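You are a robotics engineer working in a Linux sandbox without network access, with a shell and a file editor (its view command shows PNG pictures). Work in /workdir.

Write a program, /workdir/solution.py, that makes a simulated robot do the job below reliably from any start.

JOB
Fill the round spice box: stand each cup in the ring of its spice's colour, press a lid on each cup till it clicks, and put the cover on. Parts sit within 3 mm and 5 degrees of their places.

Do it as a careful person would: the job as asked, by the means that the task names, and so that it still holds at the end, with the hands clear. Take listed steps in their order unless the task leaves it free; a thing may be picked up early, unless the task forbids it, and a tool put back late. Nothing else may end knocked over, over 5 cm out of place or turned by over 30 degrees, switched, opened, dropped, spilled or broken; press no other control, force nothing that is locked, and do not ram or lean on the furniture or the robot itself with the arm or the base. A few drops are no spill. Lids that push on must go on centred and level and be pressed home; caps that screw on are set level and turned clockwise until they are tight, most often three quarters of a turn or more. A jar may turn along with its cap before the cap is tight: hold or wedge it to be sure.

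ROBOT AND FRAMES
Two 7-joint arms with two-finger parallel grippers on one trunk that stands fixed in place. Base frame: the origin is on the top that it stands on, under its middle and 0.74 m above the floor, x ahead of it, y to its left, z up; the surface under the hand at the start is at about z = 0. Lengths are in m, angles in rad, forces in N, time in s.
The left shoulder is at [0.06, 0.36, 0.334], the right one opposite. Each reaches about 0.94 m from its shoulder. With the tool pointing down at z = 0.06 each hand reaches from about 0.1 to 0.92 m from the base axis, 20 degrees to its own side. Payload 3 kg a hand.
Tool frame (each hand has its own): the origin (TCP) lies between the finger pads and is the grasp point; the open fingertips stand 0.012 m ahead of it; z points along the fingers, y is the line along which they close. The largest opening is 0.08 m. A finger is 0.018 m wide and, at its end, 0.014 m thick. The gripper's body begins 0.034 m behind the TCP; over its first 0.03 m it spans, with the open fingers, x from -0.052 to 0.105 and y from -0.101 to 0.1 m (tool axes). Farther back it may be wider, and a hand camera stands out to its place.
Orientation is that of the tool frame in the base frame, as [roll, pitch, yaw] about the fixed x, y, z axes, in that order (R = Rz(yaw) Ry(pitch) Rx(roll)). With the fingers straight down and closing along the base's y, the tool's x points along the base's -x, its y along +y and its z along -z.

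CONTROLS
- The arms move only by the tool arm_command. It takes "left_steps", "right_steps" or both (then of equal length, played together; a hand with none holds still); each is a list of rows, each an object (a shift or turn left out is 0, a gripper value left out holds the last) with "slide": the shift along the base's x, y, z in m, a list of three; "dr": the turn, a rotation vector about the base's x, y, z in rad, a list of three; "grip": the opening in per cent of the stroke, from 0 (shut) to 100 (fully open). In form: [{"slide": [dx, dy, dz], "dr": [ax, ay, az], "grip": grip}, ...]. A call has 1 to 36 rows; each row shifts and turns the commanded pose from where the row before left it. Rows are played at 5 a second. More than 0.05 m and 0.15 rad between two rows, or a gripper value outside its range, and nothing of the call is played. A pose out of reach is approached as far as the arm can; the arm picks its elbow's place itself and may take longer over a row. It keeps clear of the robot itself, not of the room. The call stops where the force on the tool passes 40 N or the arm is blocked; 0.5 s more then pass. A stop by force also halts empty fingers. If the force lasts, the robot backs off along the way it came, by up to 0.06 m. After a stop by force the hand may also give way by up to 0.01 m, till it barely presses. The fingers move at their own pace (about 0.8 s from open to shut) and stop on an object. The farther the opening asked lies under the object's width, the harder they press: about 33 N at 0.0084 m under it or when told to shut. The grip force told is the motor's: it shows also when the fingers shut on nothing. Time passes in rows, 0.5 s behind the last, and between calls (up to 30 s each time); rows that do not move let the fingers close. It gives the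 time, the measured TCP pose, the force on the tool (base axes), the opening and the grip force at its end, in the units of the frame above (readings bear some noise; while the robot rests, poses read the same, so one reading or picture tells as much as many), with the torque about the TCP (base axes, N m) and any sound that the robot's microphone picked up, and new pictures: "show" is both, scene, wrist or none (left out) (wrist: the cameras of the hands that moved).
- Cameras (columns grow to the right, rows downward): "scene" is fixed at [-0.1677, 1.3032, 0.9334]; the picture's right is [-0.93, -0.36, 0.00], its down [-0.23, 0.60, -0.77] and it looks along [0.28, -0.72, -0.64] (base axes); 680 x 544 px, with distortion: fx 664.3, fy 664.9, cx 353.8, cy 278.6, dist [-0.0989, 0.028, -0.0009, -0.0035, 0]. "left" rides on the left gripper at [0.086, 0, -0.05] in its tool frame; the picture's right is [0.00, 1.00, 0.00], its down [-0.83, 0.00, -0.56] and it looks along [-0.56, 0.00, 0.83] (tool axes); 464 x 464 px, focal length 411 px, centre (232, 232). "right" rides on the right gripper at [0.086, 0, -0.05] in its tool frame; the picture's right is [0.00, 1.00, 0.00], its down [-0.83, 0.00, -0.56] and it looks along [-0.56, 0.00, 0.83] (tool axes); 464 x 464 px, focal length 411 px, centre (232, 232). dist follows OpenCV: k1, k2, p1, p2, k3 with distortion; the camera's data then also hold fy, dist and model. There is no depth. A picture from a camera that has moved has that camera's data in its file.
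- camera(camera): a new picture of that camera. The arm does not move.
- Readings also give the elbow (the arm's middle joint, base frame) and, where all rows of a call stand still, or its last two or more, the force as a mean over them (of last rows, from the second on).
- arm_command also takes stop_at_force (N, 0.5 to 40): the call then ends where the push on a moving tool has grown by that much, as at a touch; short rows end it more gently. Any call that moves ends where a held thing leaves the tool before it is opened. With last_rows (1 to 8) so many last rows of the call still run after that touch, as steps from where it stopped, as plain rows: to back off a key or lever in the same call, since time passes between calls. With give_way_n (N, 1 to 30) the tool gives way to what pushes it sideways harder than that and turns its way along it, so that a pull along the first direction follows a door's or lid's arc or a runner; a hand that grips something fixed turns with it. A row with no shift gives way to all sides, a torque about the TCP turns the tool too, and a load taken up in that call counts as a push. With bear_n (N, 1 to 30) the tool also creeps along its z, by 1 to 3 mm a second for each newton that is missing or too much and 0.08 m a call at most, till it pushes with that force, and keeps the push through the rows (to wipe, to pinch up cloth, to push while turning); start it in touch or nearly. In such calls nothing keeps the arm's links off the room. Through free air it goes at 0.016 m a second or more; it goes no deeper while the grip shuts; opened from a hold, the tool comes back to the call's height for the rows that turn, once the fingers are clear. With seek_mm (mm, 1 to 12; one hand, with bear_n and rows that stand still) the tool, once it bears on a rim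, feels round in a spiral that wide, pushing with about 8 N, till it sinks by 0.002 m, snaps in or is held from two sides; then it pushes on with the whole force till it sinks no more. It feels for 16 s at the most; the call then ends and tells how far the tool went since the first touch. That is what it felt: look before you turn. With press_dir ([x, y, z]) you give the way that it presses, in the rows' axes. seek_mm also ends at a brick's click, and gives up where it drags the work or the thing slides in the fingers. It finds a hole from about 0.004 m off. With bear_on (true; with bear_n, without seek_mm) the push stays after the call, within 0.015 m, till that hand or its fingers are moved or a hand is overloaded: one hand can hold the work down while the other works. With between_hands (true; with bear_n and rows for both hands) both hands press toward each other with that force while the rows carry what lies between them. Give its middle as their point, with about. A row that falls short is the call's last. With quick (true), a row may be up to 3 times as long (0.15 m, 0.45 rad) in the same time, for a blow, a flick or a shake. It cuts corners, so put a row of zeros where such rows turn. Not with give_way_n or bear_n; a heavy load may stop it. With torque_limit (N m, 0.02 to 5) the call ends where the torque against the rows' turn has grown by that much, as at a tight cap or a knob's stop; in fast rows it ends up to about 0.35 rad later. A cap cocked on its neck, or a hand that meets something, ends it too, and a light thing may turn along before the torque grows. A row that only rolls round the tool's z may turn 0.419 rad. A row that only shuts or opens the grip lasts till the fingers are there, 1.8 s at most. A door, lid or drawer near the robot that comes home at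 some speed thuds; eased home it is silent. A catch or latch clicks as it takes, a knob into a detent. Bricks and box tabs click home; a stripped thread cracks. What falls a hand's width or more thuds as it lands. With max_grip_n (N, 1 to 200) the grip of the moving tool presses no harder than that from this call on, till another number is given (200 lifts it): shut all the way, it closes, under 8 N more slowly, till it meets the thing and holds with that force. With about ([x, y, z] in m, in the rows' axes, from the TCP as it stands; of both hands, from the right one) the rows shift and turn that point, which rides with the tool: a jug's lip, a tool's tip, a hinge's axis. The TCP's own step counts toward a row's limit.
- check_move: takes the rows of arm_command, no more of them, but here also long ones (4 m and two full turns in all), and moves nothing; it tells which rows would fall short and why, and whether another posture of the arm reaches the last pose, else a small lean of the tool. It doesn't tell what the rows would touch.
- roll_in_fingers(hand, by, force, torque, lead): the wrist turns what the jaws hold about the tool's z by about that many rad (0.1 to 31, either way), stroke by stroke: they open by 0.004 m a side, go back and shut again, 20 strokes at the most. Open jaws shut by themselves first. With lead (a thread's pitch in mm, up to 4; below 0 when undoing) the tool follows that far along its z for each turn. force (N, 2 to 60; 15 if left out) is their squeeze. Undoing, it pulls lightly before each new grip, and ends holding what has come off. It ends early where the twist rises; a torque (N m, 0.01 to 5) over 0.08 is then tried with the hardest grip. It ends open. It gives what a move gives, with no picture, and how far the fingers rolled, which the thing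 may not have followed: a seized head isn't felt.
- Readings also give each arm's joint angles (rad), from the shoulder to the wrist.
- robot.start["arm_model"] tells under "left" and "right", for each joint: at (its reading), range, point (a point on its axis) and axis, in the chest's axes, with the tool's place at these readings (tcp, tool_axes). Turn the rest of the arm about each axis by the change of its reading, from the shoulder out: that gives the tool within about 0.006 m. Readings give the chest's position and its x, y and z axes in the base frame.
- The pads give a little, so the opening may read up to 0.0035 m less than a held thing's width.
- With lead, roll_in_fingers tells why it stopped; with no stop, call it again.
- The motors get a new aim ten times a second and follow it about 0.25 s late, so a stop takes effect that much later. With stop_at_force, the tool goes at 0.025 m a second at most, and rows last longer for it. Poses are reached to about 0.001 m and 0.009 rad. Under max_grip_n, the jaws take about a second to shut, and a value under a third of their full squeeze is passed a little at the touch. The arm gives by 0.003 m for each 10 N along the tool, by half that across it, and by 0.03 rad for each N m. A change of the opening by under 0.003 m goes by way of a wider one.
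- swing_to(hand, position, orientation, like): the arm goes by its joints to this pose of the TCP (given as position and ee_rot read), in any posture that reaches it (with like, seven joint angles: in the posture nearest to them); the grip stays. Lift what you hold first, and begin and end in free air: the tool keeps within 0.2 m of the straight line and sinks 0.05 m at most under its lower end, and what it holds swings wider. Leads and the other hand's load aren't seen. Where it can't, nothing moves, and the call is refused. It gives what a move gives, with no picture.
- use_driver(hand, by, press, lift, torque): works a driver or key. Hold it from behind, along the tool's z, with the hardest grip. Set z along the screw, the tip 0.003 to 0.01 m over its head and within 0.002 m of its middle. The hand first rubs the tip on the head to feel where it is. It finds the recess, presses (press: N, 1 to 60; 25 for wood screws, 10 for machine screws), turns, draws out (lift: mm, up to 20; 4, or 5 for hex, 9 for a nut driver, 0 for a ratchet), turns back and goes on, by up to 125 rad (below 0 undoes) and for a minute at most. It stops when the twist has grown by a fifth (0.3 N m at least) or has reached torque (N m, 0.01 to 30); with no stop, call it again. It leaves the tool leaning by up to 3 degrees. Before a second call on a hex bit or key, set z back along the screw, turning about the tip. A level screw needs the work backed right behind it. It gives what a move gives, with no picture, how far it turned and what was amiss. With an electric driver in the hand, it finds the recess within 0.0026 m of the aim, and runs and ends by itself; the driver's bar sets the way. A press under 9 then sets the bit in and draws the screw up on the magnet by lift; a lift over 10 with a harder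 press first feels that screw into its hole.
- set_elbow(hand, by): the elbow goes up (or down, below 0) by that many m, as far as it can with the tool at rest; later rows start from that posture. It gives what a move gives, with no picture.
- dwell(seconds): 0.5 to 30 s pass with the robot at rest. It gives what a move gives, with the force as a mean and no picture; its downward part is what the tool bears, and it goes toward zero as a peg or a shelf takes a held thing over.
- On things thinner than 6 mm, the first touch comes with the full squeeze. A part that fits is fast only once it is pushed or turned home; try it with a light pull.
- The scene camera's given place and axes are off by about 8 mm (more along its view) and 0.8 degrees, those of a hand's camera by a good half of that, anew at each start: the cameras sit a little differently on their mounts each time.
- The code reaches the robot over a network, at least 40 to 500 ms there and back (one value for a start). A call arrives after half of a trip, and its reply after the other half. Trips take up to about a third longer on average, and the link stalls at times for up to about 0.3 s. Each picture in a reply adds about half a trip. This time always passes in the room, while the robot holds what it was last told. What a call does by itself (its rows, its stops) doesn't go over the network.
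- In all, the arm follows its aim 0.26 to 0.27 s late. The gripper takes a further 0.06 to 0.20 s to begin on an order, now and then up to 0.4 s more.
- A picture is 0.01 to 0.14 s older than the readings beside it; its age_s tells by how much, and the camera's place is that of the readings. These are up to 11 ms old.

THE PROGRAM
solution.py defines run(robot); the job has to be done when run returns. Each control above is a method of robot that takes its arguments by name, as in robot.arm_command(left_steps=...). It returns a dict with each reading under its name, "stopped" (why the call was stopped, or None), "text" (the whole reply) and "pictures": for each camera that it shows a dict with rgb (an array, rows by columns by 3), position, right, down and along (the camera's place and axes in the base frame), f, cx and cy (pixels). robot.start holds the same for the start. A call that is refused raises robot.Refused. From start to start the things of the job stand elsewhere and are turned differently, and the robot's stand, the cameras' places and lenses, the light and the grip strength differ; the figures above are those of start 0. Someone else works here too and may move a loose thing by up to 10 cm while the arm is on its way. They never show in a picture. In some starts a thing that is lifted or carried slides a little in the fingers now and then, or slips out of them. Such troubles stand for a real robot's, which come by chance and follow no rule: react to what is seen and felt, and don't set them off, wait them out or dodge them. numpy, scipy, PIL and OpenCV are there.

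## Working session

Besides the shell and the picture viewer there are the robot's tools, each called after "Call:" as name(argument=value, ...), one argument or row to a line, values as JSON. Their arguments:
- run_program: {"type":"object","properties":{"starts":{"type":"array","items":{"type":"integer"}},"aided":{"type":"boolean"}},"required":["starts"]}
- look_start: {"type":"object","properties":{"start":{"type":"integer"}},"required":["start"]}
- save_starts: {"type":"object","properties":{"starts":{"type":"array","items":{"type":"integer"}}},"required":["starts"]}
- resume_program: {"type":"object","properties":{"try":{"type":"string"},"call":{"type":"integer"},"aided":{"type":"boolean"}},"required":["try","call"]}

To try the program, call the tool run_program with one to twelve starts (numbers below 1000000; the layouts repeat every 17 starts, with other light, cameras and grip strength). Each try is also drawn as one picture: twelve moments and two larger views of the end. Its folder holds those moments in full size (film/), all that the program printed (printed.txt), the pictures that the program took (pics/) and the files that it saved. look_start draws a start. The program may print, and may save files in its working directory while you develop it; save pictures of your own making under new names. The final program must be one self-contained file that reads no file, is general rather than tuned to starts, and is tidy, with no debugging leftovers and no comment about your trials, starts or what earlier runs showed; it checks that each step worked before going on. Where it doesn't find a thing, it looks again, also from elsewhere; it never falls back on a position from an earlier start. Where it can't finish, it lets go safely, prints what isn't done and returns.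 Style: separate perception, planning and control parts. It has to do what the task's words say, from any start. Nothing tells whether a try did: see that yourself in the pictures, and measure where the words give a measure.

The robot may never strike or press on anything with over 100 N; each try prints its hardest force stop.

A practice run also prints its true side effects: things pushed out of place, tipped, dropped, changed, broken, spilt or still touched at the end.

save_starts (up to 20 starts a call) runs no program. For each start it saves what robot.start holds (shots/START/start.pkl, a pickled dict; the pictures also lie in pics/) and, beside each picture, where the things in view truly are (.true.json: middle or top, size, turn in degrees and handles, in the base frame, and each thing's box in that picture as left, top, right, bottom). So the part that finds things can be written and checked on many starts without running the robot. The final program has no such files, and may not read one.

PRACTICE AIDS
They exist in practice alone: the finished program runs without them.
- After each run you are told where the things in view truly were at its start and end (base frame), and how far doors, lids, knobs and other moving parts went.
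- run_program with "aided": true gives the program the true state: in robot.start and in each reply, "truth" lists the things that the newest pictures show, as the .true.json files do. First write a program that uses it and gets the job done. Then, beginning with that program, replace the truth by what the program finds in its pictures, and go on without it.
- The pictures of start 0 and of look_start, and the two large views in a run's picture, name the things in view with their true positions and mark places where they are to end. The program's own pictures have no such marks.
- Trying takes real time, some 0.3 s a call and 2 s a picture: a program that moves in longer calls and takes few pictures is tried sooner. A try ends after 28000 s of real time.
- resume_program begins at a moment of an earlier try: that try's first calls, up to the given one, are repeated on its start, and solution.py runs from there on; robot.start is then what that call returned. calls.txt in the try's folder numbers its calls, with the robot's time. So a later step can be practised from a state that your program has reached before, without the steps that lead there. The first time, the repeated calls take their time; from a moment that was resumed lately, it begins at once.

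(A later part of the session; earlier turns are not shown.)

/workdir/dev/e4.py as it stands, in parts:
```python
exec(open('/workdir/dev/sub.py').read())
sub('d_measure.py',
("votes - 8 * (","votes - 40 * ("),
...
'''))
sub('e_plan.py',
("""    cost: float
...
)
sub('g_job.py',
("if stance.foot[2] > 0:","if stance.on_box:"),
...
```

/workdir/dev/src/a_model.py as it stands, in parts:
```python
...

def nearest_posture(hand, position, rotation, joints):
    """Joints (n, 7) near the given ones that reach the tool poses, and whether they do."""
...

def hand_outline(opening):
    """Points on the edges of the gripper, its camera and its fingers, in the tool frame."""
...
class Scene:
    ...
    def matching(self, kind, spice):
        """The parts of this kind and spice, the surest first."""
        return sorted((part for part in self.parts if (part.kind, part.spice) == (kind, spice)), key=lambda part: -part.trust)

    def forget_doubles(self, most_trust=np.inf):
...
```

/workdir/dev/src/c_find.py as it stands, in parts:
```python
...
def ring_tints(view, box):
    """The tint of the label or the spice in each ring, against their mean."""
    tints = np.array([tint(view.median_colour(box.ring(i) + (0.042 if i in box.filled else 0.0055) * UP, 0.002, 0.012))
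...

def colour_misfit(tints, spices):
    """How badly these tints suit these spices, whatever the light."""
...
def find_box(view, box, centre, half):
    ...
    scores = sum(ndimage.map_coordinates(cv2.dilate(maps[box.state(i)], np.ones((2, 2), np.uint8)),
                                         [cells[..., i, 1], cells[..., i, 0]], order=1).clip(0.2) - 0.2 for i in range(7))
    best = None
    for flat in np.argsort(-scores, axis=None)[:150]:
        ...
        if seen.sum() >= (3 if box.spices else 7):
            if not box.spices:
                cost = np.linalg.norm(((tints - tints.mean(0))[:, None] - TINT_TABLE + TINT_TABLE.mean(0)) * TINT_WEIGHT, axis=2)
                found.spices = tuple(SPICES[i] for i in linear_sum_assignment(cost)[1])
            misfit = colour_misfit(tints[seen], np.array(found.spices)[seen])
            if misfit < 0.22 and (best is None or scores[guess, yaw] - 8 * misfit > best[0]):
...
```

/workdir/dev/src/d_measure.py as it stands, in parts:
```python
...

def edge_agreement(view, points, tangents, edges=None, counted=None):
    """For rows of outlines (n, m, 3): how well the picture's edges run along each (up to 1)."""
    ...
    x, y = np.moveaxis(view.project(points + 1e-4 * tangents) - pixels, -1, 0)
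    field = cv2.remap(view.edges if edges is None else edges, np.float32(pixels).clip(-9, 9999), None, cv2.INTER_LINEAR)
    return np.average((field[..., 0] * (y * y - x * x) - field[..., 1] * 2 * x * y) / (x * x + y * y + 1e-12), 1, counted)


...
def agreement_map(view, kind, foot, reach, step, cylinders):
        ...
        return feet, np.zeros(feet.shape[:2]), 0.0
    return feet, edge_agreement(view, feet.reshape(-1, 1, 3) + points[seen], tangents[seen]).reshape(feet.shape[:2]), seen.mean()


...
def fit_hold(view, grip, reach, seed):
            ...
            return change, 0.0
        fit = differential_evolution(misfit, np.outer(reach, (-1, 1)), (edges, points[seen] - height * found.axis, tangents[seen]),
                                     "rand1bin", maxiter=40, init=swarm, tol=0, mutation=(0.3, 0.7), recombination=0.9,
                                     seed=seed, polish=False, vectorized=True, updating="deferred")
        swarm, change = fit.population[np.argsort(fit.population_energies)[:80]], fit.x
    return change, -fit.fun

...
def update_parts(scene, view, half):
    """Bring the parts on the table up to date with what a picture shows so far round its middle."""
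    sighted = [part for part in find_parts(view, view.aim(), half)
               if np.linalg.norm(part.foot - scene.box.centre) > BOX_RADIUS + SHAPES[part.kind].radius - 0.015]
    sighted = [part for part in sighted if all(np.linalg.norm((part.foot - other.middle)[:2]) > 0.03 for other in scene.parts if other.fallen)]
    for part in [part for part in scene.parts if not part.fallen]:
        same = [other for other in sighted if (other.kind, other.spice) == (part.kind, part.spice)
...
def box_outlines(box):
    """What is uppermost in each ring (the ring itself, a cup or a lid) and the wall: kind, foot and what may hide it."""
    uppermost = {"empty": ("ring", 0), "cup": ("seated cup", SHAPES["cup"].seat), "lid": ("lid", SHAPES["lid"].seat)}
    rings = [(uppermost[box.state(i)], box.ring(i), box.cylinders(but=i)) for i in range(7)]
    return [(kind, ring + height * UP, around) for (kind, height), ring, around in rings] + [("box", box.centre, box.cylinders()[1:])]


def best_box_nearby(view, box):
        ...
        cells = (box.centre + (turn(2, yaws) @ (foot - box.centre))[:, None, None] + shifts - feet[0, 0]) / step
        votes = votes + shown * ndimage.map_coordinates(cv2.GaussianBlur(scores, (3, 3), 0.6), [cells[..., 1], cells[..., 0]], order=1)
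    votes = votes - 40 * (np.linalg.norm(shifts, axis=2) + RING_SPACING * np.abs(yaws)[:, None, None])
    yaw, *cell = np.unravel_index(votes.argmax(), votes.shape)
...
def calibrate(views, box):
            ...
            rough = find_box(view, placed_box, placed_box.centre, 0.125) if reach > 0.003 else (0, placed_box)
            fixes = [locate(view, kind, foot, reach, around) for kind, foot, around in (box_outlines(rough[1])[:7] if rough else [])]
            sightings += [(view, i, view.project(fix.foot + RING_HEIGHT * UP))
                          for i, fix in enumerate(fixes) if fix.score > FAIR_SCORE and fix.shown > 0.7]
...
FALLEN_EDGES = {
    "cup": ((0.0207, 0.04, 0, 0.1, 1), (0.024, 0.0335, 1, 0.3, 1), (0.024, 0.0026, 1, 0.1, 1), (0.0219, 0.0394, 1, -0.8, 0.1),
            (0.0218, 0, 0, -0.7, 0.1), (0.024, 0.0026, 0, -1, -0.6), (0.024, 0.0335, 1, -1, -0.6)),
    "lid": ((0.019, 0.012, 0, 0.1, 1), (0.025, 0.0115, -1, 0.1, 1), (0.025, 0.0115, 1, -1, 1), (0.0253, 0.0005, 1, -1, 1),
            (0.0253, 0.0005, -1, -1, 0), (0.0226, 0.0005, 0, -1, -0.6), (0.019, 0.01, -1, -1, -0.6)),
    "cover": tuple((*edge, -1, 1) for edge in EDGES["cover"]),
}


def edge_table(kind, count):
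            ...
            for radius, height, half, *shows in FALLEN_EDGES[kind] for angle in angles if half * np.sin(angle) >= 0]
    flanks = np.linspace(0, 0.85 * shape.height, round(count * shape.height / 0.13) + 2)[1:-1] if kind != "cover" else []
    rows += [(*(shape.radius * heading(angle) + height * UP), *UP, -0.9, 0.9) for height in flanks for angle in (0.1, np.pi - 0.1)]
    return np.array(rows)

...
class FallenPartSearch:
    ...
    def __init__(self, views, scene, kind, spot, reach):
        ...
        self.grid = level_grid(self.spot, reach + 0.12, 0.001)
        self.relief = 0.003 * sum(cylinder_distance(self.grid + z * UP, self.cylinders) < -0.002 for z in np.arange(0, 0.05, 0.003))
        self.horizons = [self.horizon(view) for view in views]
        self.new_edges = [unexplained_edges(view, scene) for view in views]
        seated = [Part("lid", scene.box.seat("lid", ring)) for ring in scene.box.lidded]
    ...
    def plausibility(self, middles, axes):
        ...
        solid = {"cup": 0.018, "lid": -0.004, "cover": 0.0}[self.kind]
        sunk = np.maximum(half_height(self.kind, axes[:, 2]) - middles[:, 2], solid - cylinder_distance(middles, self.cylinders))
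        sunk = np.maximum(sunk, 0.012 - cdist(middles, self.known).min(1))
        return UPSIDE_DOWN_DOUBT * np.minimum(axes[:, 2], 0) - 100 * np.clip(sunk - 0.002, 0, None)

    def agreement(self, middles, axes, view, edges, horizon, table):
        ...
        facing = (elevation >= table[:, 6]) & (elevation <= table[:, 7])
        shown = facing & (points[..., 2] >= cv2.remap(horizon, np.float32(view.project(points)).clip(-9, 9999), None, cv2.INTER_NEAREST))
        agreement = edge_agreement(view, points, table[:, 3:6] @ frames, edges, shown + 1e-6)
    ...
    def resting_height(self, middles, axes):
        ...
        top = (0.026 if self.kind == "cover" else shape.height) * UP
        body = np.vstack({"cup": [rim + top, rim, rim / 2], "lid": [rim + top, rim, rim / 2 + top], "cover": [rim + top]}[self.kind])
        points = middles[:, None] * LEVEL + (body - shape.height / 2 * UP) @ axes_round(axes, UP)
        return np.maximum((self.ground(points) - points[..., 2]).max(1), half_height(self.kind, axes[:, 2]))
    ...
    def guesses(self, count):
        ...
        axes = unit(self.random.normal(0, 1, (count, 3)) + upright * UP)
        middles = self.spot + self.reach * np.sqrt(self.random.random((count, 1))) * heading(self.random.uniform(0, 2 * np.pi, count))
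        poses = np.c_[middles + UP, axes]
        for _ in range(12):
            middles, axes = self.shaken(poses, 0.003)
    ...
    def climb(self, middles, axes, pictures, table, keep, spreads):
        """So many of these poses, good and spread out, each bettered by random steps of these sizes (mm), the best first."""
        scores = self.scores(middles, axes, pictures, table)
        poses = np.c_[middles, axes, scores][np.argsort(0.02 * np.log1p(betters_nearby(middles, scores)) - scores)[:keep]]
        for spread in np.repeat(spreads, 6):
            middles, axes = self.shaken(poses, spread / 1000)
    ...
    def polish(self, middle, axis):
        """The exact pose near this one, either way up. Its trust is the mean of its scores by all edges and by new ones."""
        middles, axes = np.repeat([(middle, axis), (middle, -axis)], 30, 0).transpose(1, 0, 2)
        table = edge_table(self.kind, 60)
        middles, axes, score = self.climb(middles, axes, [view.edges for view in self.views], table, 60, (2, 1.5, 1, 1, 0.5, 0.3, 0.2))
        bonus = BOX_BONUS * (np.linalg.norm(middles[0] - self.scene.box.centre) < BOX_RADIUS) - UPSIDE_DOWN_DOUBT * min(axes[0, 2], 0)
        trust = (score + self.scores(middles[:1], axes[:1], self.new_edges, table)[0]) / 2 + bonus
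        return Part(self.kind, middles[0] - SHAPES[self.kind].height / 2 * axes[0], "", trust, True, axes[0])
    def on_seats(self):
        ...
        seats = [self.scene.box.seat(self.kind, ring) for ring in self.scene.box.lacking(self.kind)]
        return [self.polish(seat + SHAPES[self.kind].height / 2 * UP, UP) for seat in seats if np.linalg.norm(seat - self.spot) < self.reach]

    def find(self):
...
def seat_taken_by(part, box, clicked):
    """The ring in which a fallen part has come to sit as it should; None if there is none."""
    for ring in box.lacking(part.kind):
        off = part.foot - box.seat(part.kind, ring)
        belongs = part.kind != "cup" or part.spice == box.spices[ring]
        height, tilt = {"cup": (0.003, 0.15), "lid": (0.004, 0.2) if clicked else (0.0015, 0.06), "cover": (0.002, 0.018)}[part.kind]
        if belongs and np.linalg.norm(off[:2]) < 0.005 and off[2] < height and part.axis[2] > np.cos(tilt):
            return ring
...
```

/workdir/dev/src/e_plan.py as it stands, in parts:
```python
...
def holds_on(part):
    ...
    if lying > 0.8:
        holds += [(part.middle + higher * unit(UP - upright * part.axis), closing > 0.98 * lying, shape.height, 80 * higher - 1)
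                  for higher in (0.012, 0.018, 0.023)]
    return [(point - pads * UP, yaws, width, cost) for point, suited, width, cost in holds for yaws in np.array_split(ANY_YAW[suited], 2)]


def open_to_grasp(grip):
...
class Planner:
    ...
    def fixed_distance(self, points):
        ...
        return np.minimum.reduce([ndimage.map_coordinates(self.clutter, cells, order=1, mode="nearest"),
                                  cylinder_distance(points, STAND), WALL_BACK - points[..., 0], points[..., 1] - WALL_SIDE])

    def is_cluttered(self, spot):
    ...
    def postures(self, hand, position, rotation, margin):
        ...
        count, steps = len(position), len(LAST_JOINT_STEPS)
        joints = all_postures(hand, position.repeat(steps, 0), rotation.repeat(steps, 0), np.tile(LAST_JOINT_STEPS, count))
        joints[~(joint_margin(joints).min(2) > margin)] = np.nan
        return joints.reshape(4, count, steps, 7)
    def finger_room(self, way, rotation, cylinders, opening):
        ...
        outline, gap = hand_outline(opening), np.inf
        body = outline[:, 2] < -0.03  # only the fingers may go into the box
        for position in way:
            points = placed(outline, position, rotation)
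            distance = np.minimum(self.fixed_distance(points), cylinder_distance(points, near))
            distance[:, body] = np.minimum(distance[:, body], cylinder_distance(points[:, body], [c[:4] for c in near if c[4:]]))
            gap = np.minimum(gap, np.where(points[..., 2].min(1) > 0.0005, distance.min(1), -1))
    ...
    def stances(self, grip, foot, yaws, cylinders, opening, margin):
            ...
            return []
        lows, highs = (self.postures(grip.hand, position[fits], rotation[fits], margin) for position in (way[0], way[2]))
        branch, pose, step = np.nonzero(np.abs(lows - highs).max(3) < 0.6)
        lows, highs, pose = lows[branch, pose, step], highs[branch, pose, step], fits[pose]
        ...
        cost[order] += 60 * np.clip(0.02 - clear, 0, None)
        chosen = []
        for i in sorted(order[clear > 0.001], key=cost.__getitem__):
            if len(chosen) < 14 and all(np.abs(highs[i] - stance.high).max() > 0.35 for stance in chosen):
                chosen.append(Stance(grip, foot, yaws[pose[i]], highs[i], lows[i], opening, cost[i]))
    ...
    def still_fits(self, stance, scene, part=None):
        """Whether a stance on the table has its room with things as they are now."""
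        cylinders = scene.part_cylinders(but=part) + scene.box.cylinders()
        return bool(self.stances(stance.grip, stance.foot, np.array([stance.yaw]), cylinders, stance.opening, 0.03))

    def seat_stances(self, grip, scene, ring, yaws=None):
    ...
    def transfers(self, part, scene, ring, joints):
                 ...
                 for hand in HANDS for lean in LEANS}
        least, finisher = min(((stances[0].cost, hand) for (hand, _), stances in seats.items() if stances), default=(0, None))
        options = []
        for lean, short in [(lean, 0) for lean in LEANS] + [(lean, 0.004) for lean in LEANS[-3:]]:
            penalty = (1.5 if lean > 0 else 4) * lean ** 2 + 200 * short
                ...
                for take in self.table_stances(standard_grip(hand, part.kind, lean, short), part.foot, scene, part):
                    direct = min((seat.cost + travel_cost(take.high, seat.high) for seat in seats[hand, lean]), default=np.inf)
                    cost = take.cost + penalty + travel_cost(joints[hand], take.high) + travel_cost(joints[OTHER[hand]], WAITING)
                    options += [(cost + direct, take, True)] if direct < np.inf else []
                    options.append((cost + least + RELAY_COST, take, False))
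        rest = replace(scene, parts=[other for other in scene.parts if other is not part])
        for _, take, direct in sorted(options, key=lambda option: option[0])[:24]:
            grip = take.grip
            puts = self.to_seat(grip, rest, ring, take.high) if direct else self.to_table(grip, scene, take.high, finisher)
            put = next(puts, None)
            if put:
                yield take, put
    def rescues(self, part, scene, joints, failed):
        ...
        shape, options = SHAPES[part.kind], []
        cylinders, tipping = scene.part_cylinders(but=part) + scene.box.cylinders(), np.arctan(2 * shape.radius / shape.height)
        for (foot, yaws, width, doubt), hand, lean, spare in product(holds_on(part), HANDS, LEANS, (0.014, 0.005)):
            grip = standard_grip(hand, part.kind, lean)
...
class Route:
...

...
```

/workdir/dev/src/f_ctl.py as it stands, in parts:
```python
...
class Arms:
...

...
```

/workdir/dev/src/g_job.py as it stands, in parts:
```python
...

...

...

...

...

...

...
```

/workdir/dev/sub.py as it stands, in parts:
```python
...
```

```bash
cd /workdir/dev; cp -r src src026; cat > tidy1.py <<'EOF'
exec(open('/workdir/dev/sub.py').read())
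sub('a_model.py',
(("def nearest_posture(","def hand_outline("),""),
("""        return sorted((part for part in self.parts if (part.kind, part.spice) == (kind, spice)), key=lambda part: -part.trust)
""","""        parts = [part for part in self.parts if (part.kind, part.spice) == (kind, spice)]
        return sorted(parts, key=lambda part: -part.trust)
"""))
sub('c_find.py',
("""[cells[..., i, 1], cells[..., i, 0]], order=1).clip(0.2) - 0.2 for i in range(7))""",
"""[cells[..., i, 1], cells[..., i, 0]], order=1).clip(0.2) - 0.2
                 for i in range(7))"""),
("""            if not box.spices:
                cost = np.linalg.norm(((tints - tints.mean(0))[:, None] - TINT_TABLE + TINT_TABLE.mean(0)) * TINT_WEIGHT, axis=2)
                found.spices = tuple(SPICES[i] for i in linear_sum_assignment(cost)[1])
""","""            found.spices = box.spices or name_spices(tints)
"""),
("""def colour_misfit(""",'''def name_spices(tints):
    """The spice for each of the seven labels."""
    difference = (tints - tints.mean(0))[:, None] - (TINT_TABLE - TINT_TABLE.mean(0))
    return tuple(SPICES[i] for i in linear_sum_assignment(np.linalg.norm(difference * TINT_WEIGHT, axis=2))[1])


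def colour_misfit('''),
("The tint of the label or the spice in each ring, against their mean.","The tint of the label or the spice in each ring, and which of them show."))
sub('d_measure.py',
("""    field = cv2.remap(view.edges if edges is None else edges, np.float32(pixels).clip(-9, 9999), None, cv2.INTER_LINEAR)
    return np.average((field[..., 0] * (y * y - x * x) - field[..., 1] * 2 * x * y) / (x * x + y * y + 1e-12), 1, counted)
""","""    edges = at_pixels(view.edges if edges is None else edges, pixels)
    along = (edges[..., 0] * (y * y - x * x) - edges[..., 1] * 2 * x * y) / (x * x + y * y + 1e-12)
    return np.average(along, 1, counted)
"""),
("""def edge_agreement(""","""def at_pixels(image, pixels, interpolation=cv2.INTER_LINEAR):
    return cv2.remap(image, np.float32(pixels).clip(-9, 9999), None, interpolation)


def edge_agreement("""),
("""    return feet, edge_agreement(view, feet.reshape(-1, 1, 3) + points[seen], tangents[seen]).reshape(feet.shape[:2]), seen.mean()
""","""    scores = edge_agreement(view, feet.reshape(-1, 1, 3) + points[seen], tangents[seen])
    return feet, scores.reshape(feet.shape[:2]), seen.mean()
"""),
("""        fit = differential_evolution(misfit, np.outer(reach, (-1, 1)), (edges, points[seen] - height * found.axis, tangents[seen]),
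                                     "rand1bin", maxiter=40, init=swarm, tol=0, mutation=(0.3, 0.7), recombination=0.9,
                                     seed=seed, polish=False, vectorized=True, updating="deferred")
""","""        fit = differential_evolution(
            misfit, np.outer(reach, (-1, 1)), (edges, points[seen] - height * found.axis, tangents[seen]), "rand1bin",
            maxiter=40, init=swarm, tol=0, mutation=(0.3, 0.7), recombination=0.9, seed=seed, polish=False,
            vectorized=True, updating="deferred")
"""),
("""    sighted = [part for part in find_parts(view, view.aim(), half)
               if np.linalg.norm(part.foot - scene.box.centre) > BOX_RADIUS + SHAPES[part.kind].radius - 0.015]
    sighted = [part for part in sighted if all(np.linalg.norm((part.foot - other.middle)[:2]) > 0.03 for other in scene.parts if other.fallen)]
""","""    sighted = [part for part in find_parts(view, view.aim(), half)
               if np.linalg.norm(part.foot - scene.box.centre) > BOX_RADIUS + SHAPES[part.kind].radius - 0.015
               and all(np.linalg.norm((part.foot - other.middle)[:2]) > 0.03 for other in scene.parts if other.fallen)]
"""),
("What is uppermost in each ring (the ring itself, a cup or a lid) and the wall: kind, foot and what may hide it.",
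 "For what is uppermost in each ring, and for the wall: its kind, its foot and what may hide it."),
("""    rings = [(uppermost[box.state(i)], box.ring(i), box.cylinders(but=i)) for i in range(7)]
    return [(kind, ring + height * UP, around) for (kind, height), ring, around in rings] + [("box", box.centre, box.cylinders()[1:])]
""","""    rings = [(kind, box.ring(i) + height * UP, box.cylinders(but=i))
             for i in range(7) for kind, height in [uppermost[box.state(i)]]]
    return rings + [("box", box.centre, box.cylinders()[1:])]
"""),
("""        votes = votes + shown * ndimage.map_coordinates(cv2.GaussianBlur(scores, (3, 3), 0.6), [cells[..., 1], cells[..., 0]], order=1)
""","""        scores = cv2.GaussianBlur(scores, (3, 3), 0.6)
        votes = votes + shown * ndimage.map_coordinates(scores, [cells[..., 1], cells[..., 0]], order=1)
"""),
("""            fixes = [locate(view, kind, foot, reach, around) for kind, foot, around in (box_outlines(rough[1])[:7] if rough else [])]
""","""            rings = box_outlines(rough[1])[:7] if rough else []
            fixes = [locate(view, kind, foot, reach, around) for kind, foot, around in rings]
"""),
(("""    "cup": ((0.0207, 0.04, 0, 0.1, 1)""","""    "cover": tuple("""),"""    "cup": ((0.0207, 0.04, 0, 0.1, 1), (0.024, 0.0335, 1, 0.3, 1), (0.024, 0.0026, 1, 0.1, 1),
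            (0.0219, 0.0394, 1, -0.8, 0.1), (0.0218, 0, 0, -0.7, 0.1), (0.024, 0.0026, 0, -1, -0.6),
            (0.024, 0.0335, 1, -1, -0.6)),
    "lid": ((0.019, 0.012, 0, 0.1, 1), (0.025, 0.0115, -1, 0.1, 1), (0.025, 0.0115, 1, -1, 1),
            (0.0253, 0.0005, 1, -1, 1), (0.0253, 0.0005, -1, -1, 0), (0.0226, 0.0005, 0, -1, -0.6),
            (0.019, 0.01, -1, -1, -0.6)),
"""),
("""    flanks = np.linspace(0, 0.85 * shape.height, round(count * shape.height / 0.13) + 2)[1:-1] if kind != "cover" else []
    rows += [(*(shape.radius * heading(angle) + height * UP), *UP, -0.9, 0.9) for height in flanks for angle in (0.1, np.pi - 0.1)]
""","""    if kind != "cover":
        flanks = np.linspace(0, 0.85 * shape.height, round(count * shape.height / 0.13) + 2)[1:-1]
        rows += [(*(shape.radius * heading(angle) + height * UP), *UP, -0.9, 0.9)
                 for height in flanks for angle in (0.1, np.pi - 0.1)]
"""),
("""        self.relief = 0.003 * sum(cylinder_distance(self.grid + z * UP, self.cylinders) < -0.002 for z in np.arange(0, 0.05, 0.003))
""","""        self.relief = 0.003 * sum(cylinder_distance(self.grid + z * UP, self.cylinders) < -0.002
                                  for z in np.arange(0, 0.05, 0.003))
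"""),
("""        sunk = np.maximum(half_height(self.kind, axes[:, 2]) - middles[:, 2], solid - cylinder_distance(middles, self.cylinders))
        sunk = np.maximum(sunk, 0.012 - cdist(middles, self.known).min(1))
""","""        sunk = np.maximum.reduce([half_height(self.kind, axes[:, 2]) - middles[:, 2],
                                  solid - cylinder_distance(middles, self.cylinders),
                                  0.012 - cdist(middles, self.known).min(1)])
"""),
("cv2.remap(horizon, np.float32(view.project(points)).clip(-9, 9999), None, cv2.INTER_NEAREST))","at_pixels(horizon, view.project(points), cv2.INTER_NEAREST))"),
("""        body = np.vstack({"cup": [rim + top, rim, rim / 2], "lid": [rim + top, rim, rim / 2 + top], "cover": [rim + top]}[self.kind])
""","""        body = np.vstack([rim + top] + {"cup": [rim, rim / 2], "lid": [rim, rim / 2 + top], "cover": []}[self.kind])
"""),
("""        middles = self.spot + self.reach * np.sqrt(self.random.random((count, 1))) * heading(self.random.uniform(0, 2 * np.pi, count))
        poses = np.c_[middles + UP, axes]
""","""        offsets = np.sqrt(self.random.random((count, 1))) * heading(self.random.uniform(0, 2 * np.pi, count))
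        poses = np.c_[self.spot + self.reach * offsets + UP, axes]
"""),
("So many of these poses, good and spread out, each bettered by random steps of these sizes (mm), the best first.","So many of these poses, good and spread out, bettered by random steps of these sizes (mm); the best first."),
("""        poses = np.c_[middles, axes, scores][np.argsort(0.02 * np.log1p(betters_nearby(middles, scores)) - scores)[:keep]]
""","""        order = np.argsort(0.02 * np.log1p(betters_nearby(middles, scores)) - scores)
        poses = np.c_[middles, axes, scores][order[:keep]]
"""),
("The exact pose near this one, either way up. Its trust is the mean of its scores by all edges and by new ones.","The exact pose near this one, either way up. Its trust is its mean score by all edges and by new ones."),
("""        table = edge_table(self.kind, 60)
        middles, axes, score = self.climb(middles, axes, [view.edges for view in self.views], table, 60, (2, 1.5, 1, 1, 0.5, 0.3, 0.2))
        bonus = BOX_BONUS * (np.linalg.norm(middles[0] - self.scene.box.centre) < BOX_RADIUS) - UPSIDE_DOWN_DOUBT * min(axes[0, 2], 0)
""","""        table, all_edges = edge_table(self.kind, 60), [view.edges for view in self.views]
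        middles, axes, score = self.climb(middles, axes, all_edges, table, 60, (2, 1.5, 1, 1, 0.5, 0.3, 0.2))
        in_box = np.linalg.norm(middles[0] - self.scene.box.centre) < BOX_RADIUS
        bonus = BOX_BONUS * in_box - UPSIDE_DOWN_DOUBT * min(axes[0, 2], 0)
"""),
("""        return [self.polish(seat + SHAPES[self.kind].height / 2 * UP, UP) for seat in seats if np.linalg.norm(seat - self.spot) < self.reach]
""","""        return [self.polish(Part(self.kind, seat).middle, UP)
                for seat in seats if np.linalg.norm(seat - self.spot) < self.reach]
"""),
(("""    for ring in box.lacking(part.kind):
        off =""","""        if belongs and"""),"""    limits = {"cup": (0.003, 0.15), "lid": (0.004, 0.2) if clicked else (0.0015, 0.06), "cover": (0.002, 0.018)}
    height, tilt = limits[part.kind]
    for ring in box.lacking(part.kind):
        off = part.foot - box.seat(part.kind, ring)
        belongs = part.kind != "cup" or part.spice == box.spices[ring]
"""))
sub('e_plan.py',
("""        holds += [(part.middle + higher * unit(UP - upright * part.axis), closing > 0.98 * lying, shape.height, 80 * higher - 1)
""","""        uphill = unit(UP - upright * part.axis)
        holds += [(part.middle + higher * uphill, closing > 0.98 * lying, shape.height, 80 * higher - 1)
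"""),
("""    return [(point - pads * UP, yaws, width, cost) for point, suited, width, cost in holds for yaws in np.array_split(ANY_YAW[suited], 2)]
""","""    return [(point - pads * UP, yaws, width, cost)
            for point, suited, width, cost in holds for yaws in np.array_split(ANY_YAW[suited], 2)]
"""),
("""cylinder_distance(points, STAND), WALL_BACK - points[..., 0], points[..., 1] - WALL_SIDE])""","""cylinder_distance(points, STAND),
                                  WALL_BACK - points[..., 0], points[..., 1] - WALL_SIDE])"""),
("""        joints = all_postures(hand, position.repeat(steps, 0), rotation.repeat(steps, 0), np.tile(LAST_JOINT_STEPS, count))
""","""        last_joint = np.tile(LAST_JOINT_STEPS, count)
        joints = all_postures(hand, position.repeat(steps, 0), rotation.repeat(steps, 0), last_joint)
"""),
("""        body = outline[:, 2] < -0.03  # only the fingers may go into the box
""","""        body, shut_tubes = outline[:, 2] < -0.03, [c[:4] for c in near if c[4:]]  # only fingers may go into the box
"""),
("cylinder_distance(points[:, body], [c[:4] for c in near if c[4:]]))","cylinder_distance(points[:, body], shut_tubes))"),
("""        lows, highs = (self.postures(grip.hand, position[fits], rotation[fits], margin) for position in (way[0], way[2]))
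""","""        lows, highs = (self.postures(grip.hand, end[fits], rotation[fits], margin) for end in (way[0], way[2]))
"""),
("""        chosen = []
        for posture in joints[self.travel_clearance(hand, joints, WAITING, None) > TRAVEL_MARGIN] if len(joints) else []:
""","""        if not len(joints):
            return []
        chosen = []
        for posture in joints[self.travel_clearance(hand, joints, WAITING, None) > TRAVEL_MARGIN]:
"""),
("""        least, finisher = min(((stances[0].cost, hand) for (hand, _), stances in seats.items() if stances), default=(0, None))
""","""        least, finisher = min(((stances[0].cost, hand) for (hand, _), stances in seats.items() if stances),
                              default=(0, None))
"""),
("""                    direct = min((seat.cost + travel_cost(take.high, seat.high) for seat in seats[hand, lean]), default=np.inf)
                    cost = take.cost + penalty + travel_cost(joints[hand], take.high) + travel_cost(joints[OTHER[hand]], WAITING)
                    options += [(cost + direct, take, True)] if direct < np.inf else []
""","""                    onward = [seat.cost + travel_cost(take.high, seat.high) for seat in seats[hand, lean]]
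                    cost = take.cost + penalty + travel_cost(joints[hand], take.high)
                    cost += travel_cost(joints[OTHER[hand]], WAITING)
                    if onward:
                        options.append((cost + min(onward), take, True))
"""),
("""            grip = take.grip
            puts = self.to_seat(grip, rest, ring, take.high) if direct else self.to_table(grip, scene, take.high, finisher)
            put = next(puts, None)
""","""            if direct:
                put = next(self.to_seat(take.grip, rest, ring, take.high), None)
            else:
                put = next(self.to_table(take.grip, scene, take.high, finisher), None)
"""),
("""        cylinders, tipping = scene.part_cylinders(but=part) + scene.box.cylinders(), np.arctan(2 * shape.radius / shape.height)
""","""        cylinders = scene.part_cylinders(but=part) + scene.box.cylinders()
        tipping = np.arctan(2 * shape.radius / shape.height)
"""),
("""                awkward = 6 * (held.askew / tipping) ** 4 + 2 * held.askew + 3 * held.lean ** 2 + 2 * lean ** 2 + doubt - 100 * spare
                awkward += 3 * sum(take.is_like(stance) for stance in failed)
                options.append((take.cost + travel_cost(joints[hand], take.high) + awkward, take, held))
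""","""                awkward = 6 * (held.askew / tipping) ** 4 + 2 * held.askew + 3 * held.lean ** 2 + 2 * lean ** 2
                risk = doubt - 100 * spare + 3 * sum(take.is_like(stance) for stance in failed)
                options.append((take.cost + travel_cost(joints[hand], take.high) + awkward + risk, take, held))
"""),
("""            joints = np.clip(joints + least_step(jacobian[:, 2:2 + error.shape[1]], error), JOINT_LOW + 0.04, JOINT_HIGH - 0.04)
""","""            step = least_step(jacobian[:, 2:2 + error.shape[1]], error)
            joints = np.clip(joints + step, JOINT_LOW + 0.04, JOINT_HIGH - 0.04)
"""))
sub('f_ctl.py',
("""        return np.array(self.state[hand + "_position"]), Rotation.from_euler("xyz", self.state[hand + "_ee_rot"]).as_matrix()
""","""        rotation = Rotation.from_euler("xyz", self.state[hand + "_ee_rot"])
        return np.array(self.state[hand + "_position"]), rotation.as_matrix()
"""))
sub('g_job.py',
("""        route = self.planner.route(hand, self.arms.joints(hand), goal, self.arms.joints(OTHER[hand]), self.grip_of(hand))
""","""        start, other_arm = self.arms.joints(hand), self.arms.joints(OTHER[hand])
        route = self.planner.route(hand, start, goal, other_arm, self.grip_of(hand))
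"""),
("self.planner.viewpoints(hand, target, distance, slant, np.atleast_1d(yaws), self.arms.joints(hand))","self.planner.viewpoints(hand, target, distance, slant, yaws, self.arms.joints(hand))"),
("""                choices = [(slant, yaw + np.linspace(-0.5, 0.5, 5))] + [(slant - more, ANY_YAW[::2]) for more in (0, 0.3, 0.6, 0.9)]
                views.append(next(filter(None, (self.look(hand, aim, distance, *choice) for choice in choices)), None))
""","""                choices = [(slant, yaw + np.linspace(-0.5, 0.5, 5))]
                choices += [(slant - more, ANY_YAW[::2]) for more in (0, 0.3, 0.6, 0.9)]
                views.append(first_of(self.look(hand, aim, distance, *choice) for choice in choices))
"""),
(("    def look_from_above(","    def survey("),'''    def look_from_above(self, spot, distance):
        return first_of(self.look(hand, spot, distance, slant, ANY_YAW[::3])
                        for hand in hands_near(spot) for slant in (0.1, 0.4))

'''),
("""        hands = sorted(HANDS, key=lambda hand: np.linalg.norm(spot - SHOULDER * MIRROR[hand]))
        views = [self""","""        views = [self"""),
("""            looks = (self.look(hand, spot, distance, slant, yaw + np.linspace(-0.7, 0.7, 5)) for slant in (0.6, 0.35) for hand in hands)
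            views.append(next(filter(None, looks), None))
""","""            views.append(first_of(self.look(hand, spot, distance, slant, yaw + np.linspace(-0.7, 0.7, 5))
                                  for slant in (0.6, 0.35) for hand in hands_near(spot)))
"""),
("""class Job:
""",'''def first_of(results):
    """The first result that is something; the later ones aren't worked out."""
    return next(filter(None, results), None)


def hands_near(spot):
    return sorted(HANDS, key=lambda hand: np.linalg.norm(spot - SHOULDER * MIRROR[hand]))


class Job:
'''),
("""        known = sum(part.trust > SURE_TRUST and not self.planner.is_cluttered(part.foot) for part in self.scene.matching(kind, spice))
        return known < sum(kind != "cup" or self.scene.box.spices[ring] == spice for ring in self.scene.box.lacking(kind))
""","""        box, parts = self.scene.box, self.scene.matching(kind, spice)
        known = sum(part.trust > SURE_TRUST and not self.planner.is_cluttered(part.foot) for part in parts)
        return known < sum(kind != "cup" or box.spices[ring] == spice for ring in box.lacking(kind))
"""),
("""            note("new spots", *new_spots(heights, self.planner.heights))
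            self.look_for_fallen(kind, spice, search_areas(kind, self.scene.box, lost_at, new_spots(heights, self.planner.heights)))
""","""            spots = new_spots(heights, self.planner.heights)
            note("new spots", *spots)
            self.look_for_fallen(kind, spice, search_areas(kind, self.scene.box, lost_at, spots))
"""),
("""        stance, shift = replace(stance, foot=part.foot + stance.foot[2] * UP), np.linalg.norm((part.foot - stance.foot)[:2])
""","""        shift = np.linalg.norm((part.foot - stance.foot)[:2])
        stance = replace(stance, foot=part.foot + stance.foot[2] * UP)
"""),
("""        free = (self.arms.slide(self.load.hand, [way_up(low, rotation)[1], low + entry * UP], rotation, stop_at_force=GUARD_FORCE)
""","""        way = [way_up(low, rotation)[1], low + entry * UP]
        free = (self.arms.slide(self.load.hand, way, rotation, stop_at_force=GUARD_FORCE)
"""),
("Count the part as fitted if pictures show it on its seat. It takes several to tell whether the cover is level.","Count the part as fitted if pictures show it on its seat. It takes several to tell that the cover is level."),
("""        views = chain([self.arms.picture(hand)], (self.look_from_above(box.ring(ring), distance) for distance in (0.18, 0.25)))
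        view = next((view for view in views if view and is_in_place(view, box, kind, ring)), None)
""","""        more_views = (self.look_from_above(box.ring(ring), distance) for distance in (0.18, 0.25))
        view = first_of(view for view in chain([self.arms.picture(hand)], more_views)
                        if view and is_in_place(view, box, kind, ring))
"""),
("""            self.arms.push_down(self.load.hand, self.load.foot_at(self.arms.pose(self.load.hand))[2] + 0.003, TOUCH_FORCE)
""","""            height = self.load.foot_at(self.arms.pose(self.load.hand))[2]
            self.arms.push_down(self.load.hand, height + 0.003, TOUCH_FORCE)
"""))
EOF
python3 tidy1.py && python3 final.py; cd src; awk 'length>120 && !/^ *note\(/ {print FILENAME":"FNR": "$0}' *.py; ls -la /workdir/runs/*/spy.pkl | awk '$5>5e6 {print $5, $9}' | tail -30
```

```text
unused ['_', '__init__']
undefined set()
2068 lines; 1 long
g_job.py:380:         """Count the part as fitted if pictures show it on its seat. It takes several to tell that the cover is level."""
30344340 /workdir/runs/018_start13/spy.pkl
31202258 /workdir/runs/018_start3/spy.pkl
32402440 /workdir/runs/019_start10/spy.pkl
33524003 /workdir/runs/019_start11/spy.pkl
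31898305 /workdir/runs/019_start12/spy.pkl
34068828 /workdir/runs/019_start14/spy.pkl
30650379 /workdir/runs/019_start15/spy.pkl
28856639 /workdir/runs/019_start16/spy.pkl
28912357 /workdir/runs/019_start2/spy.pkl
31214419 /workdir/runs/019_start4/spy.pkl
30089444 /workdir/runs/019_start6/spy.pkl
34058486 /workdir/runs/019_start7/spy.pkl
28377980 /workdir/runs/019_start8/spy.pkl
34130494 /workdir/runs/019_start9/spy.pkl
18727921 /workdir/runs/020_start12/spy.pkl
19106629 /workdir/runs/020_start2/spy.pkl
23855856 /workdir/runs/021_start0/spy.pkl
25232810 /workdir/runs/021_start1/spy.pkl
34496540 /workdir/runs/021_start12/spy.pkl
33960023 /workdir/runs/021_start13/spy.pkl
25333025 /workdir/runs/021_start2/spy.pkl
32573621 /workdir/runs/021_start3/spy.pkl
22692455 /workdir/runs/021_start4/spy.pkl
23009892 /workdir/runs/021_start7/spy.pkl
32555579 /workdir/runs/021_start8/spy.pkl
31254783 /workdir/runs/022_start5/spy.pkl
30931719 /workdir/runs/022_start9/spy.pkl
18965250 /workdir/runs/023_start20/spy.pkl
27508271 /workdir/runs/023_start30/spy.pkl
28066254 /workdir/runs/023_start31/spy.pkl
```

```bash
cd /workdir/dev; python3 - <<'E'
exec(open('/workdir/dev/sub.py').read())
sub('g_job.py',("Count the part as fitted if pictures show it on its seat. It takes several to tell that the cover is level.","Count the part as fitted if pictures show it on its seat. It takes several to see the cover's tilt."))
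E
python3 final.py; cat > mock.py <<'E'
import sys,pickle,time,numpy as np,cv2
sys.path.insert(0,'/workdir'); import solution as S
from scipy.spatial.transform import Rotation
class Mock:
    class Refused(Exception): pass
    def __init__(s,d,drop):
        D=pickle.load(open(f'/workdir/runs/{d}/spy.pkl','rb')); s.pics=D['pics']; s.st=dict(D['log'][0][2]); s.st['stopped']=None; s.st['heard']=None; s.start=dict(s.st); s.n=0; s.drop=drop; s.grasps=0
    def out(s,**k): s.n+=1; return dict(s.st,**k)
    def dwell(s,seconds): return s.out()
    def swing_to(s,hand,position,like,orientation):
        s.st.update({hand+'_position':position,hand+'_ee_rot':orientation,hand+'_joint angles':like})
        if s.job.load and s.grasps in s.drop: s.st[s.job.load.hand+'_opening']=0
        return s.out()
    def arm_command(s,stop_at_force=None,bear_n=None,press_dir=None,**k):
        (key,rows),=k.items(); h=key.split('_')[0]; assert 1<=len(rows)<=36
        for r in rows:
            assert np.linalg.norm(r.get('slide',[0]))<=.05 and np.linalg.norm(r.get('dr',[0]))<=.15
            s.st[h+'_position']=(np.array(s.st[h+'_position'])+r.get('slide',0)).tolist()
            if 'grip' in r:
                s.st[h+'_opening']=r['grip']*.0008 or S.SHAPES[s.kind].grip_width; s.grasps+=not r['grip']
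        if stop_at_force==3 and s.job.load:
            s.st[h+'_position'][2]+=.004; return s.out(stopped='touch',heard='snap' if s.kind=='lid' else None)
        return s.out()
    def camera(s,camera):
        R=Rotation.from_euler('xyz',s.st[camera+'_ee_rot']).as_matrix(); c=s.st[camera+'_position']+R@S.CAMERA_PLACE; b=s.job.scene.box
        n=len(b.filled)+len(b.lidded) if b else 0
        p=min(s.pics,key=lambda p:np.linalg.norm(p['pic']['position']-c)+.1*np.abs(p['tool'][1]-R).max()+(p['hand']!=camera)*.1+.03*abs(n-(len(p['box']['filled'])+len(p['box']['lidded']) if p['box'] else 0))+.1*(bool(p['load'])!=bool(s.job.load)))
        return s.out(pictures={camera:dict(p['pic'],rgb=cv2.imdecode(p['pic']['rgb'],1))})
m=Mock(sys.argv[1],eval(sys.argv[2])); job=m.job=S.Job(m); t0=time.time()
_fit=job.fit
def fit(kind,ring):
    m.kind=kind; print(round(time.time()-t0),'fit',kind,ring,flush=True); _fit(kind,ring); job.scene.box=job.scene.box.with_part(kind,ring)
job.fit=fit; S.ATTEMPTS=2; S.MOST_SEARCHES=2
_g=S.FallenPartSearch.guesses; S.FallenPartSearch.guesses=lambda s,c:_g(s,1500)
job.work(); print('calls',m.n)
E
(timeout 550 python3 mock.py 022_start5 "(2,)" > m_a.txt 2>&1 & timeout 550 python3 mock.py 021_start12 "(9,)" > m_b.txt 2>&1; wait); tail -40 m_a.txt; echo; tail -40 m_b.txt
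```

```text
unused ['_', '__init__']
undefined set()
2068 lines; 0 long
17 fit cup 0
19 fit cup 1
cinnamon cup: it has left the fingers
29 fit cup 2
32 fit cup 3
34 fit cup 4
35 fit cup 5
pepper cup: it isn't where it was seen
39 fit cup 6
43 fit lid 0
lid: it isn't where it was seen
lid: it isn't where it was seen
46 fit lid 1
lid: it isn't where it was seen
lid: it isn't where it was seen
49 fit lid 2
lid: it isn't where it was seen
lid: it isn't where it was seen
51 fit lid 3
lid: it isn't where it was seen
lid: it isn't where it was seen
54 fit lid 4
lid: it isn't where it was seen
lid: it isn't where it was seen
56 fit lid 5
lid: it isn't where it was seen
lid: it isn't where it was seen
59 fit lid 6
lid: it isn't where it was seen
lid: it isn't where it was seen
61 fit cover 0
cover: it isn't where it was seen
cover: it isn't where it was seen
Done.
calls 601

salt cup: it isn't where it was seen
21 fit cup 1
turmeric cup: it isn't where it was seen
turmeric cup: it isn't where it was seen
25 fit cup 2
chilli cup: it isn't where it was seen
chilli cup: it isn't where it was seen
39 fit cup 3
cardamom cup: none is found within reach
39 fit cup 4
41 fit cup 5
coriander cup: it isn't where it was seen
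coriander cup: none is found within reach
42 fit cup 6
cinnamon cup: it isn't where it was seen
cinnamon cup: none is found within reach
43 fit lid 0
lid: it isn't where it was seen
lid: it isn't where it was seen
46 fit lid 1
lid: it isn't where it was seen
49 fit lid 2
lid: it isn't where it was seen
52 fit lid 3
lid: it isn't where it was seen
lid: it isn't where it was seen
54 fit lid 4
lid: it isn't where it was seen
lid: the box has been moved
61 fit lid 5
lid: it isn't where it was seen
lid: it isn't where it was seen
63 fit lid 6
lid: it isn't where it was seen
lid: it isn't where it was seen
66 fit cover 0
cover: it isn't where it was seen
cover: none is found within reach
Done.
calls 529
```

```bash
cd /workdir/dev; python3 - <<'E'
s=open('mock.py').read()
s=s.replace("job.work(); print","""hit=set()
def tr(f,e,a):
    if not f.f_code.co_filename.endswith('solution.py'): return None
    hit.add(f.f_lineno); return tr
sys.settrace(tr); job.work(); sys.settrace(None); pickle.dump(hit,open(f'hit_{sys.argv[1]}.pk','wb')); print""")
open('mock.py','w').write(s)
E
cat > cov.py <<'E'
import glob,pickle,ast
hit=set().union(*[pickle.load(open(f,'rb')) for f in glob.glob('/workdir/dev/hit_*.pk')])
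src=open('/workdir/solution.py').read(); L=src.split('\n')
for f in ast.walk(ast.parse(src)):
    if isinstance(f,ast.FunctionDef):
        miss=[n.lineno for n in ast.walk(f) if isinstance(n,ast.stmt) and n is not f and not (isinstance(n,ast.Expr) and isinstance(n.value,ast.Constant)) and not hit&set(range(n.lineno,n.end_lineno+1))]
        if miss: print(f.name,len(miss),L[min(miss)-1].strip()[:70])
E
(timeout 550 python3 mock.py 019_start12 "(10,)" > m_a.txt 2>&1 & timeout 550 python3 mock.py 023_start30 "(1,2,3)" > m_b.txt 2>&1; wait); grep -v fit m_a.txt | sort | uniq -c; echo; grep -v fit m_b.txt | sort | uniq -c; python3 cov.py
```

```text
      1 Done.
      1 calls 656
      2 coriander cup: it isn't where it was seen
      1 cover: it isn't where it was seen
      1 cover: none is found within reach
      1 lid: it has left the fingers
      2 lid: it isn't to be seen in its place
      2 lid: it isn't where it was seen
      1 lid: the box has been moved
      1 lid: the box or the hold isn't as planned
      2 turmeric cup: it isn't where it was seen

      1 Done.
      1 calls 549
      1 cardamom cup: it has left the fingers
      2 chilli cup: it isn't where it was seen
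      1 cover: it isn't where it was seen
      1 cover: none is found within reach
     14 lid: it isn't where it was seen
      1 pepper cup: it isn't where it was seen
      2 salt cup: it has left the fingers
      1 turmeric cup: it isn't where it was seen
      1 turmeric cup: none is found within reach
find_parts 1 found.append(Part("lid", point * LEVEL, trust=score))
upturned_lid_at 1 return Part("lid", upturned.foot + SHAPES["lid"].height * UP, trust=CE
calibrate 2 return None
seat_taken_by 1 return ring
holds_on 2 uphill = unit(UP - upright * part.axis)
run 1 Job(robot).work()
taken 1 grip, cosine = replace(self, lean=0.0, roll=-RIGHTING_ROLL * np.sign(y
__init__ 2 self.random = np.random.default_rng(0)
__init__ 4 self.robot, self.state = robot, robot.start
force 1 return np.array(self.state[hand + "_wrist_force"])
call 2 self.refusals += 1
bring_foot 1 return False
work_in 4 turns = np.arange(25) / 10
__init__ 5 self.arms, self.planner, self.scene = Arms(robot), Planner(), Scene()
follow 2 self.arms.slide(hand, [self.arms.pose(hand)[0] + 0.03 * UP], stop_at_f
get_to_know_the_table 1 return False
look_for_fallen 2 elif part.trust > SEATED_SCORE:
search 1 self.planner.set_clutter(np.minimum(heights, self.planner.heights))
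find_box_again 1 raise Setback("the box isn't to be seen")
lined_up 5 self.scene.remove(part)
descend 1 self.lose(part, "the fingers met something on the way down")
grasp 2 self.arms.set_opening(hand, stance.opening)
set_down 1 raise Setback("the spot for it isn't free")
push_home 3 self.arms.work_in(hand, miss() * LEVEL, PLAY[kind])
check_seated 1 return self.look_for_fallen(kind, "", search_areas(kind, self.scene.bo
seat 2 raise Blocked("it met something on the way down")
carry_to 1 raise Setback("there is no way on with it")
put_aside 4 self.recover("putting it aside", setback)
fit 1 return
fill_box 2 self.lost_at = self.scene.box.centre
report 1 return "Not done: the box wasn't found, so nothing was moved."
```

```bash
cd /workdir; python3 dev/final.py; cp -r dev/src dev/src027; cp solution.py dev/final027.py; grep -c "note\|pickle\|open(" solution.py; tail -3 solution.py
```

```text
unused ['_', '__init__']
undefined set()
2068 lines; 0 long
0

def run(robot):
    Job(robot).work()
```

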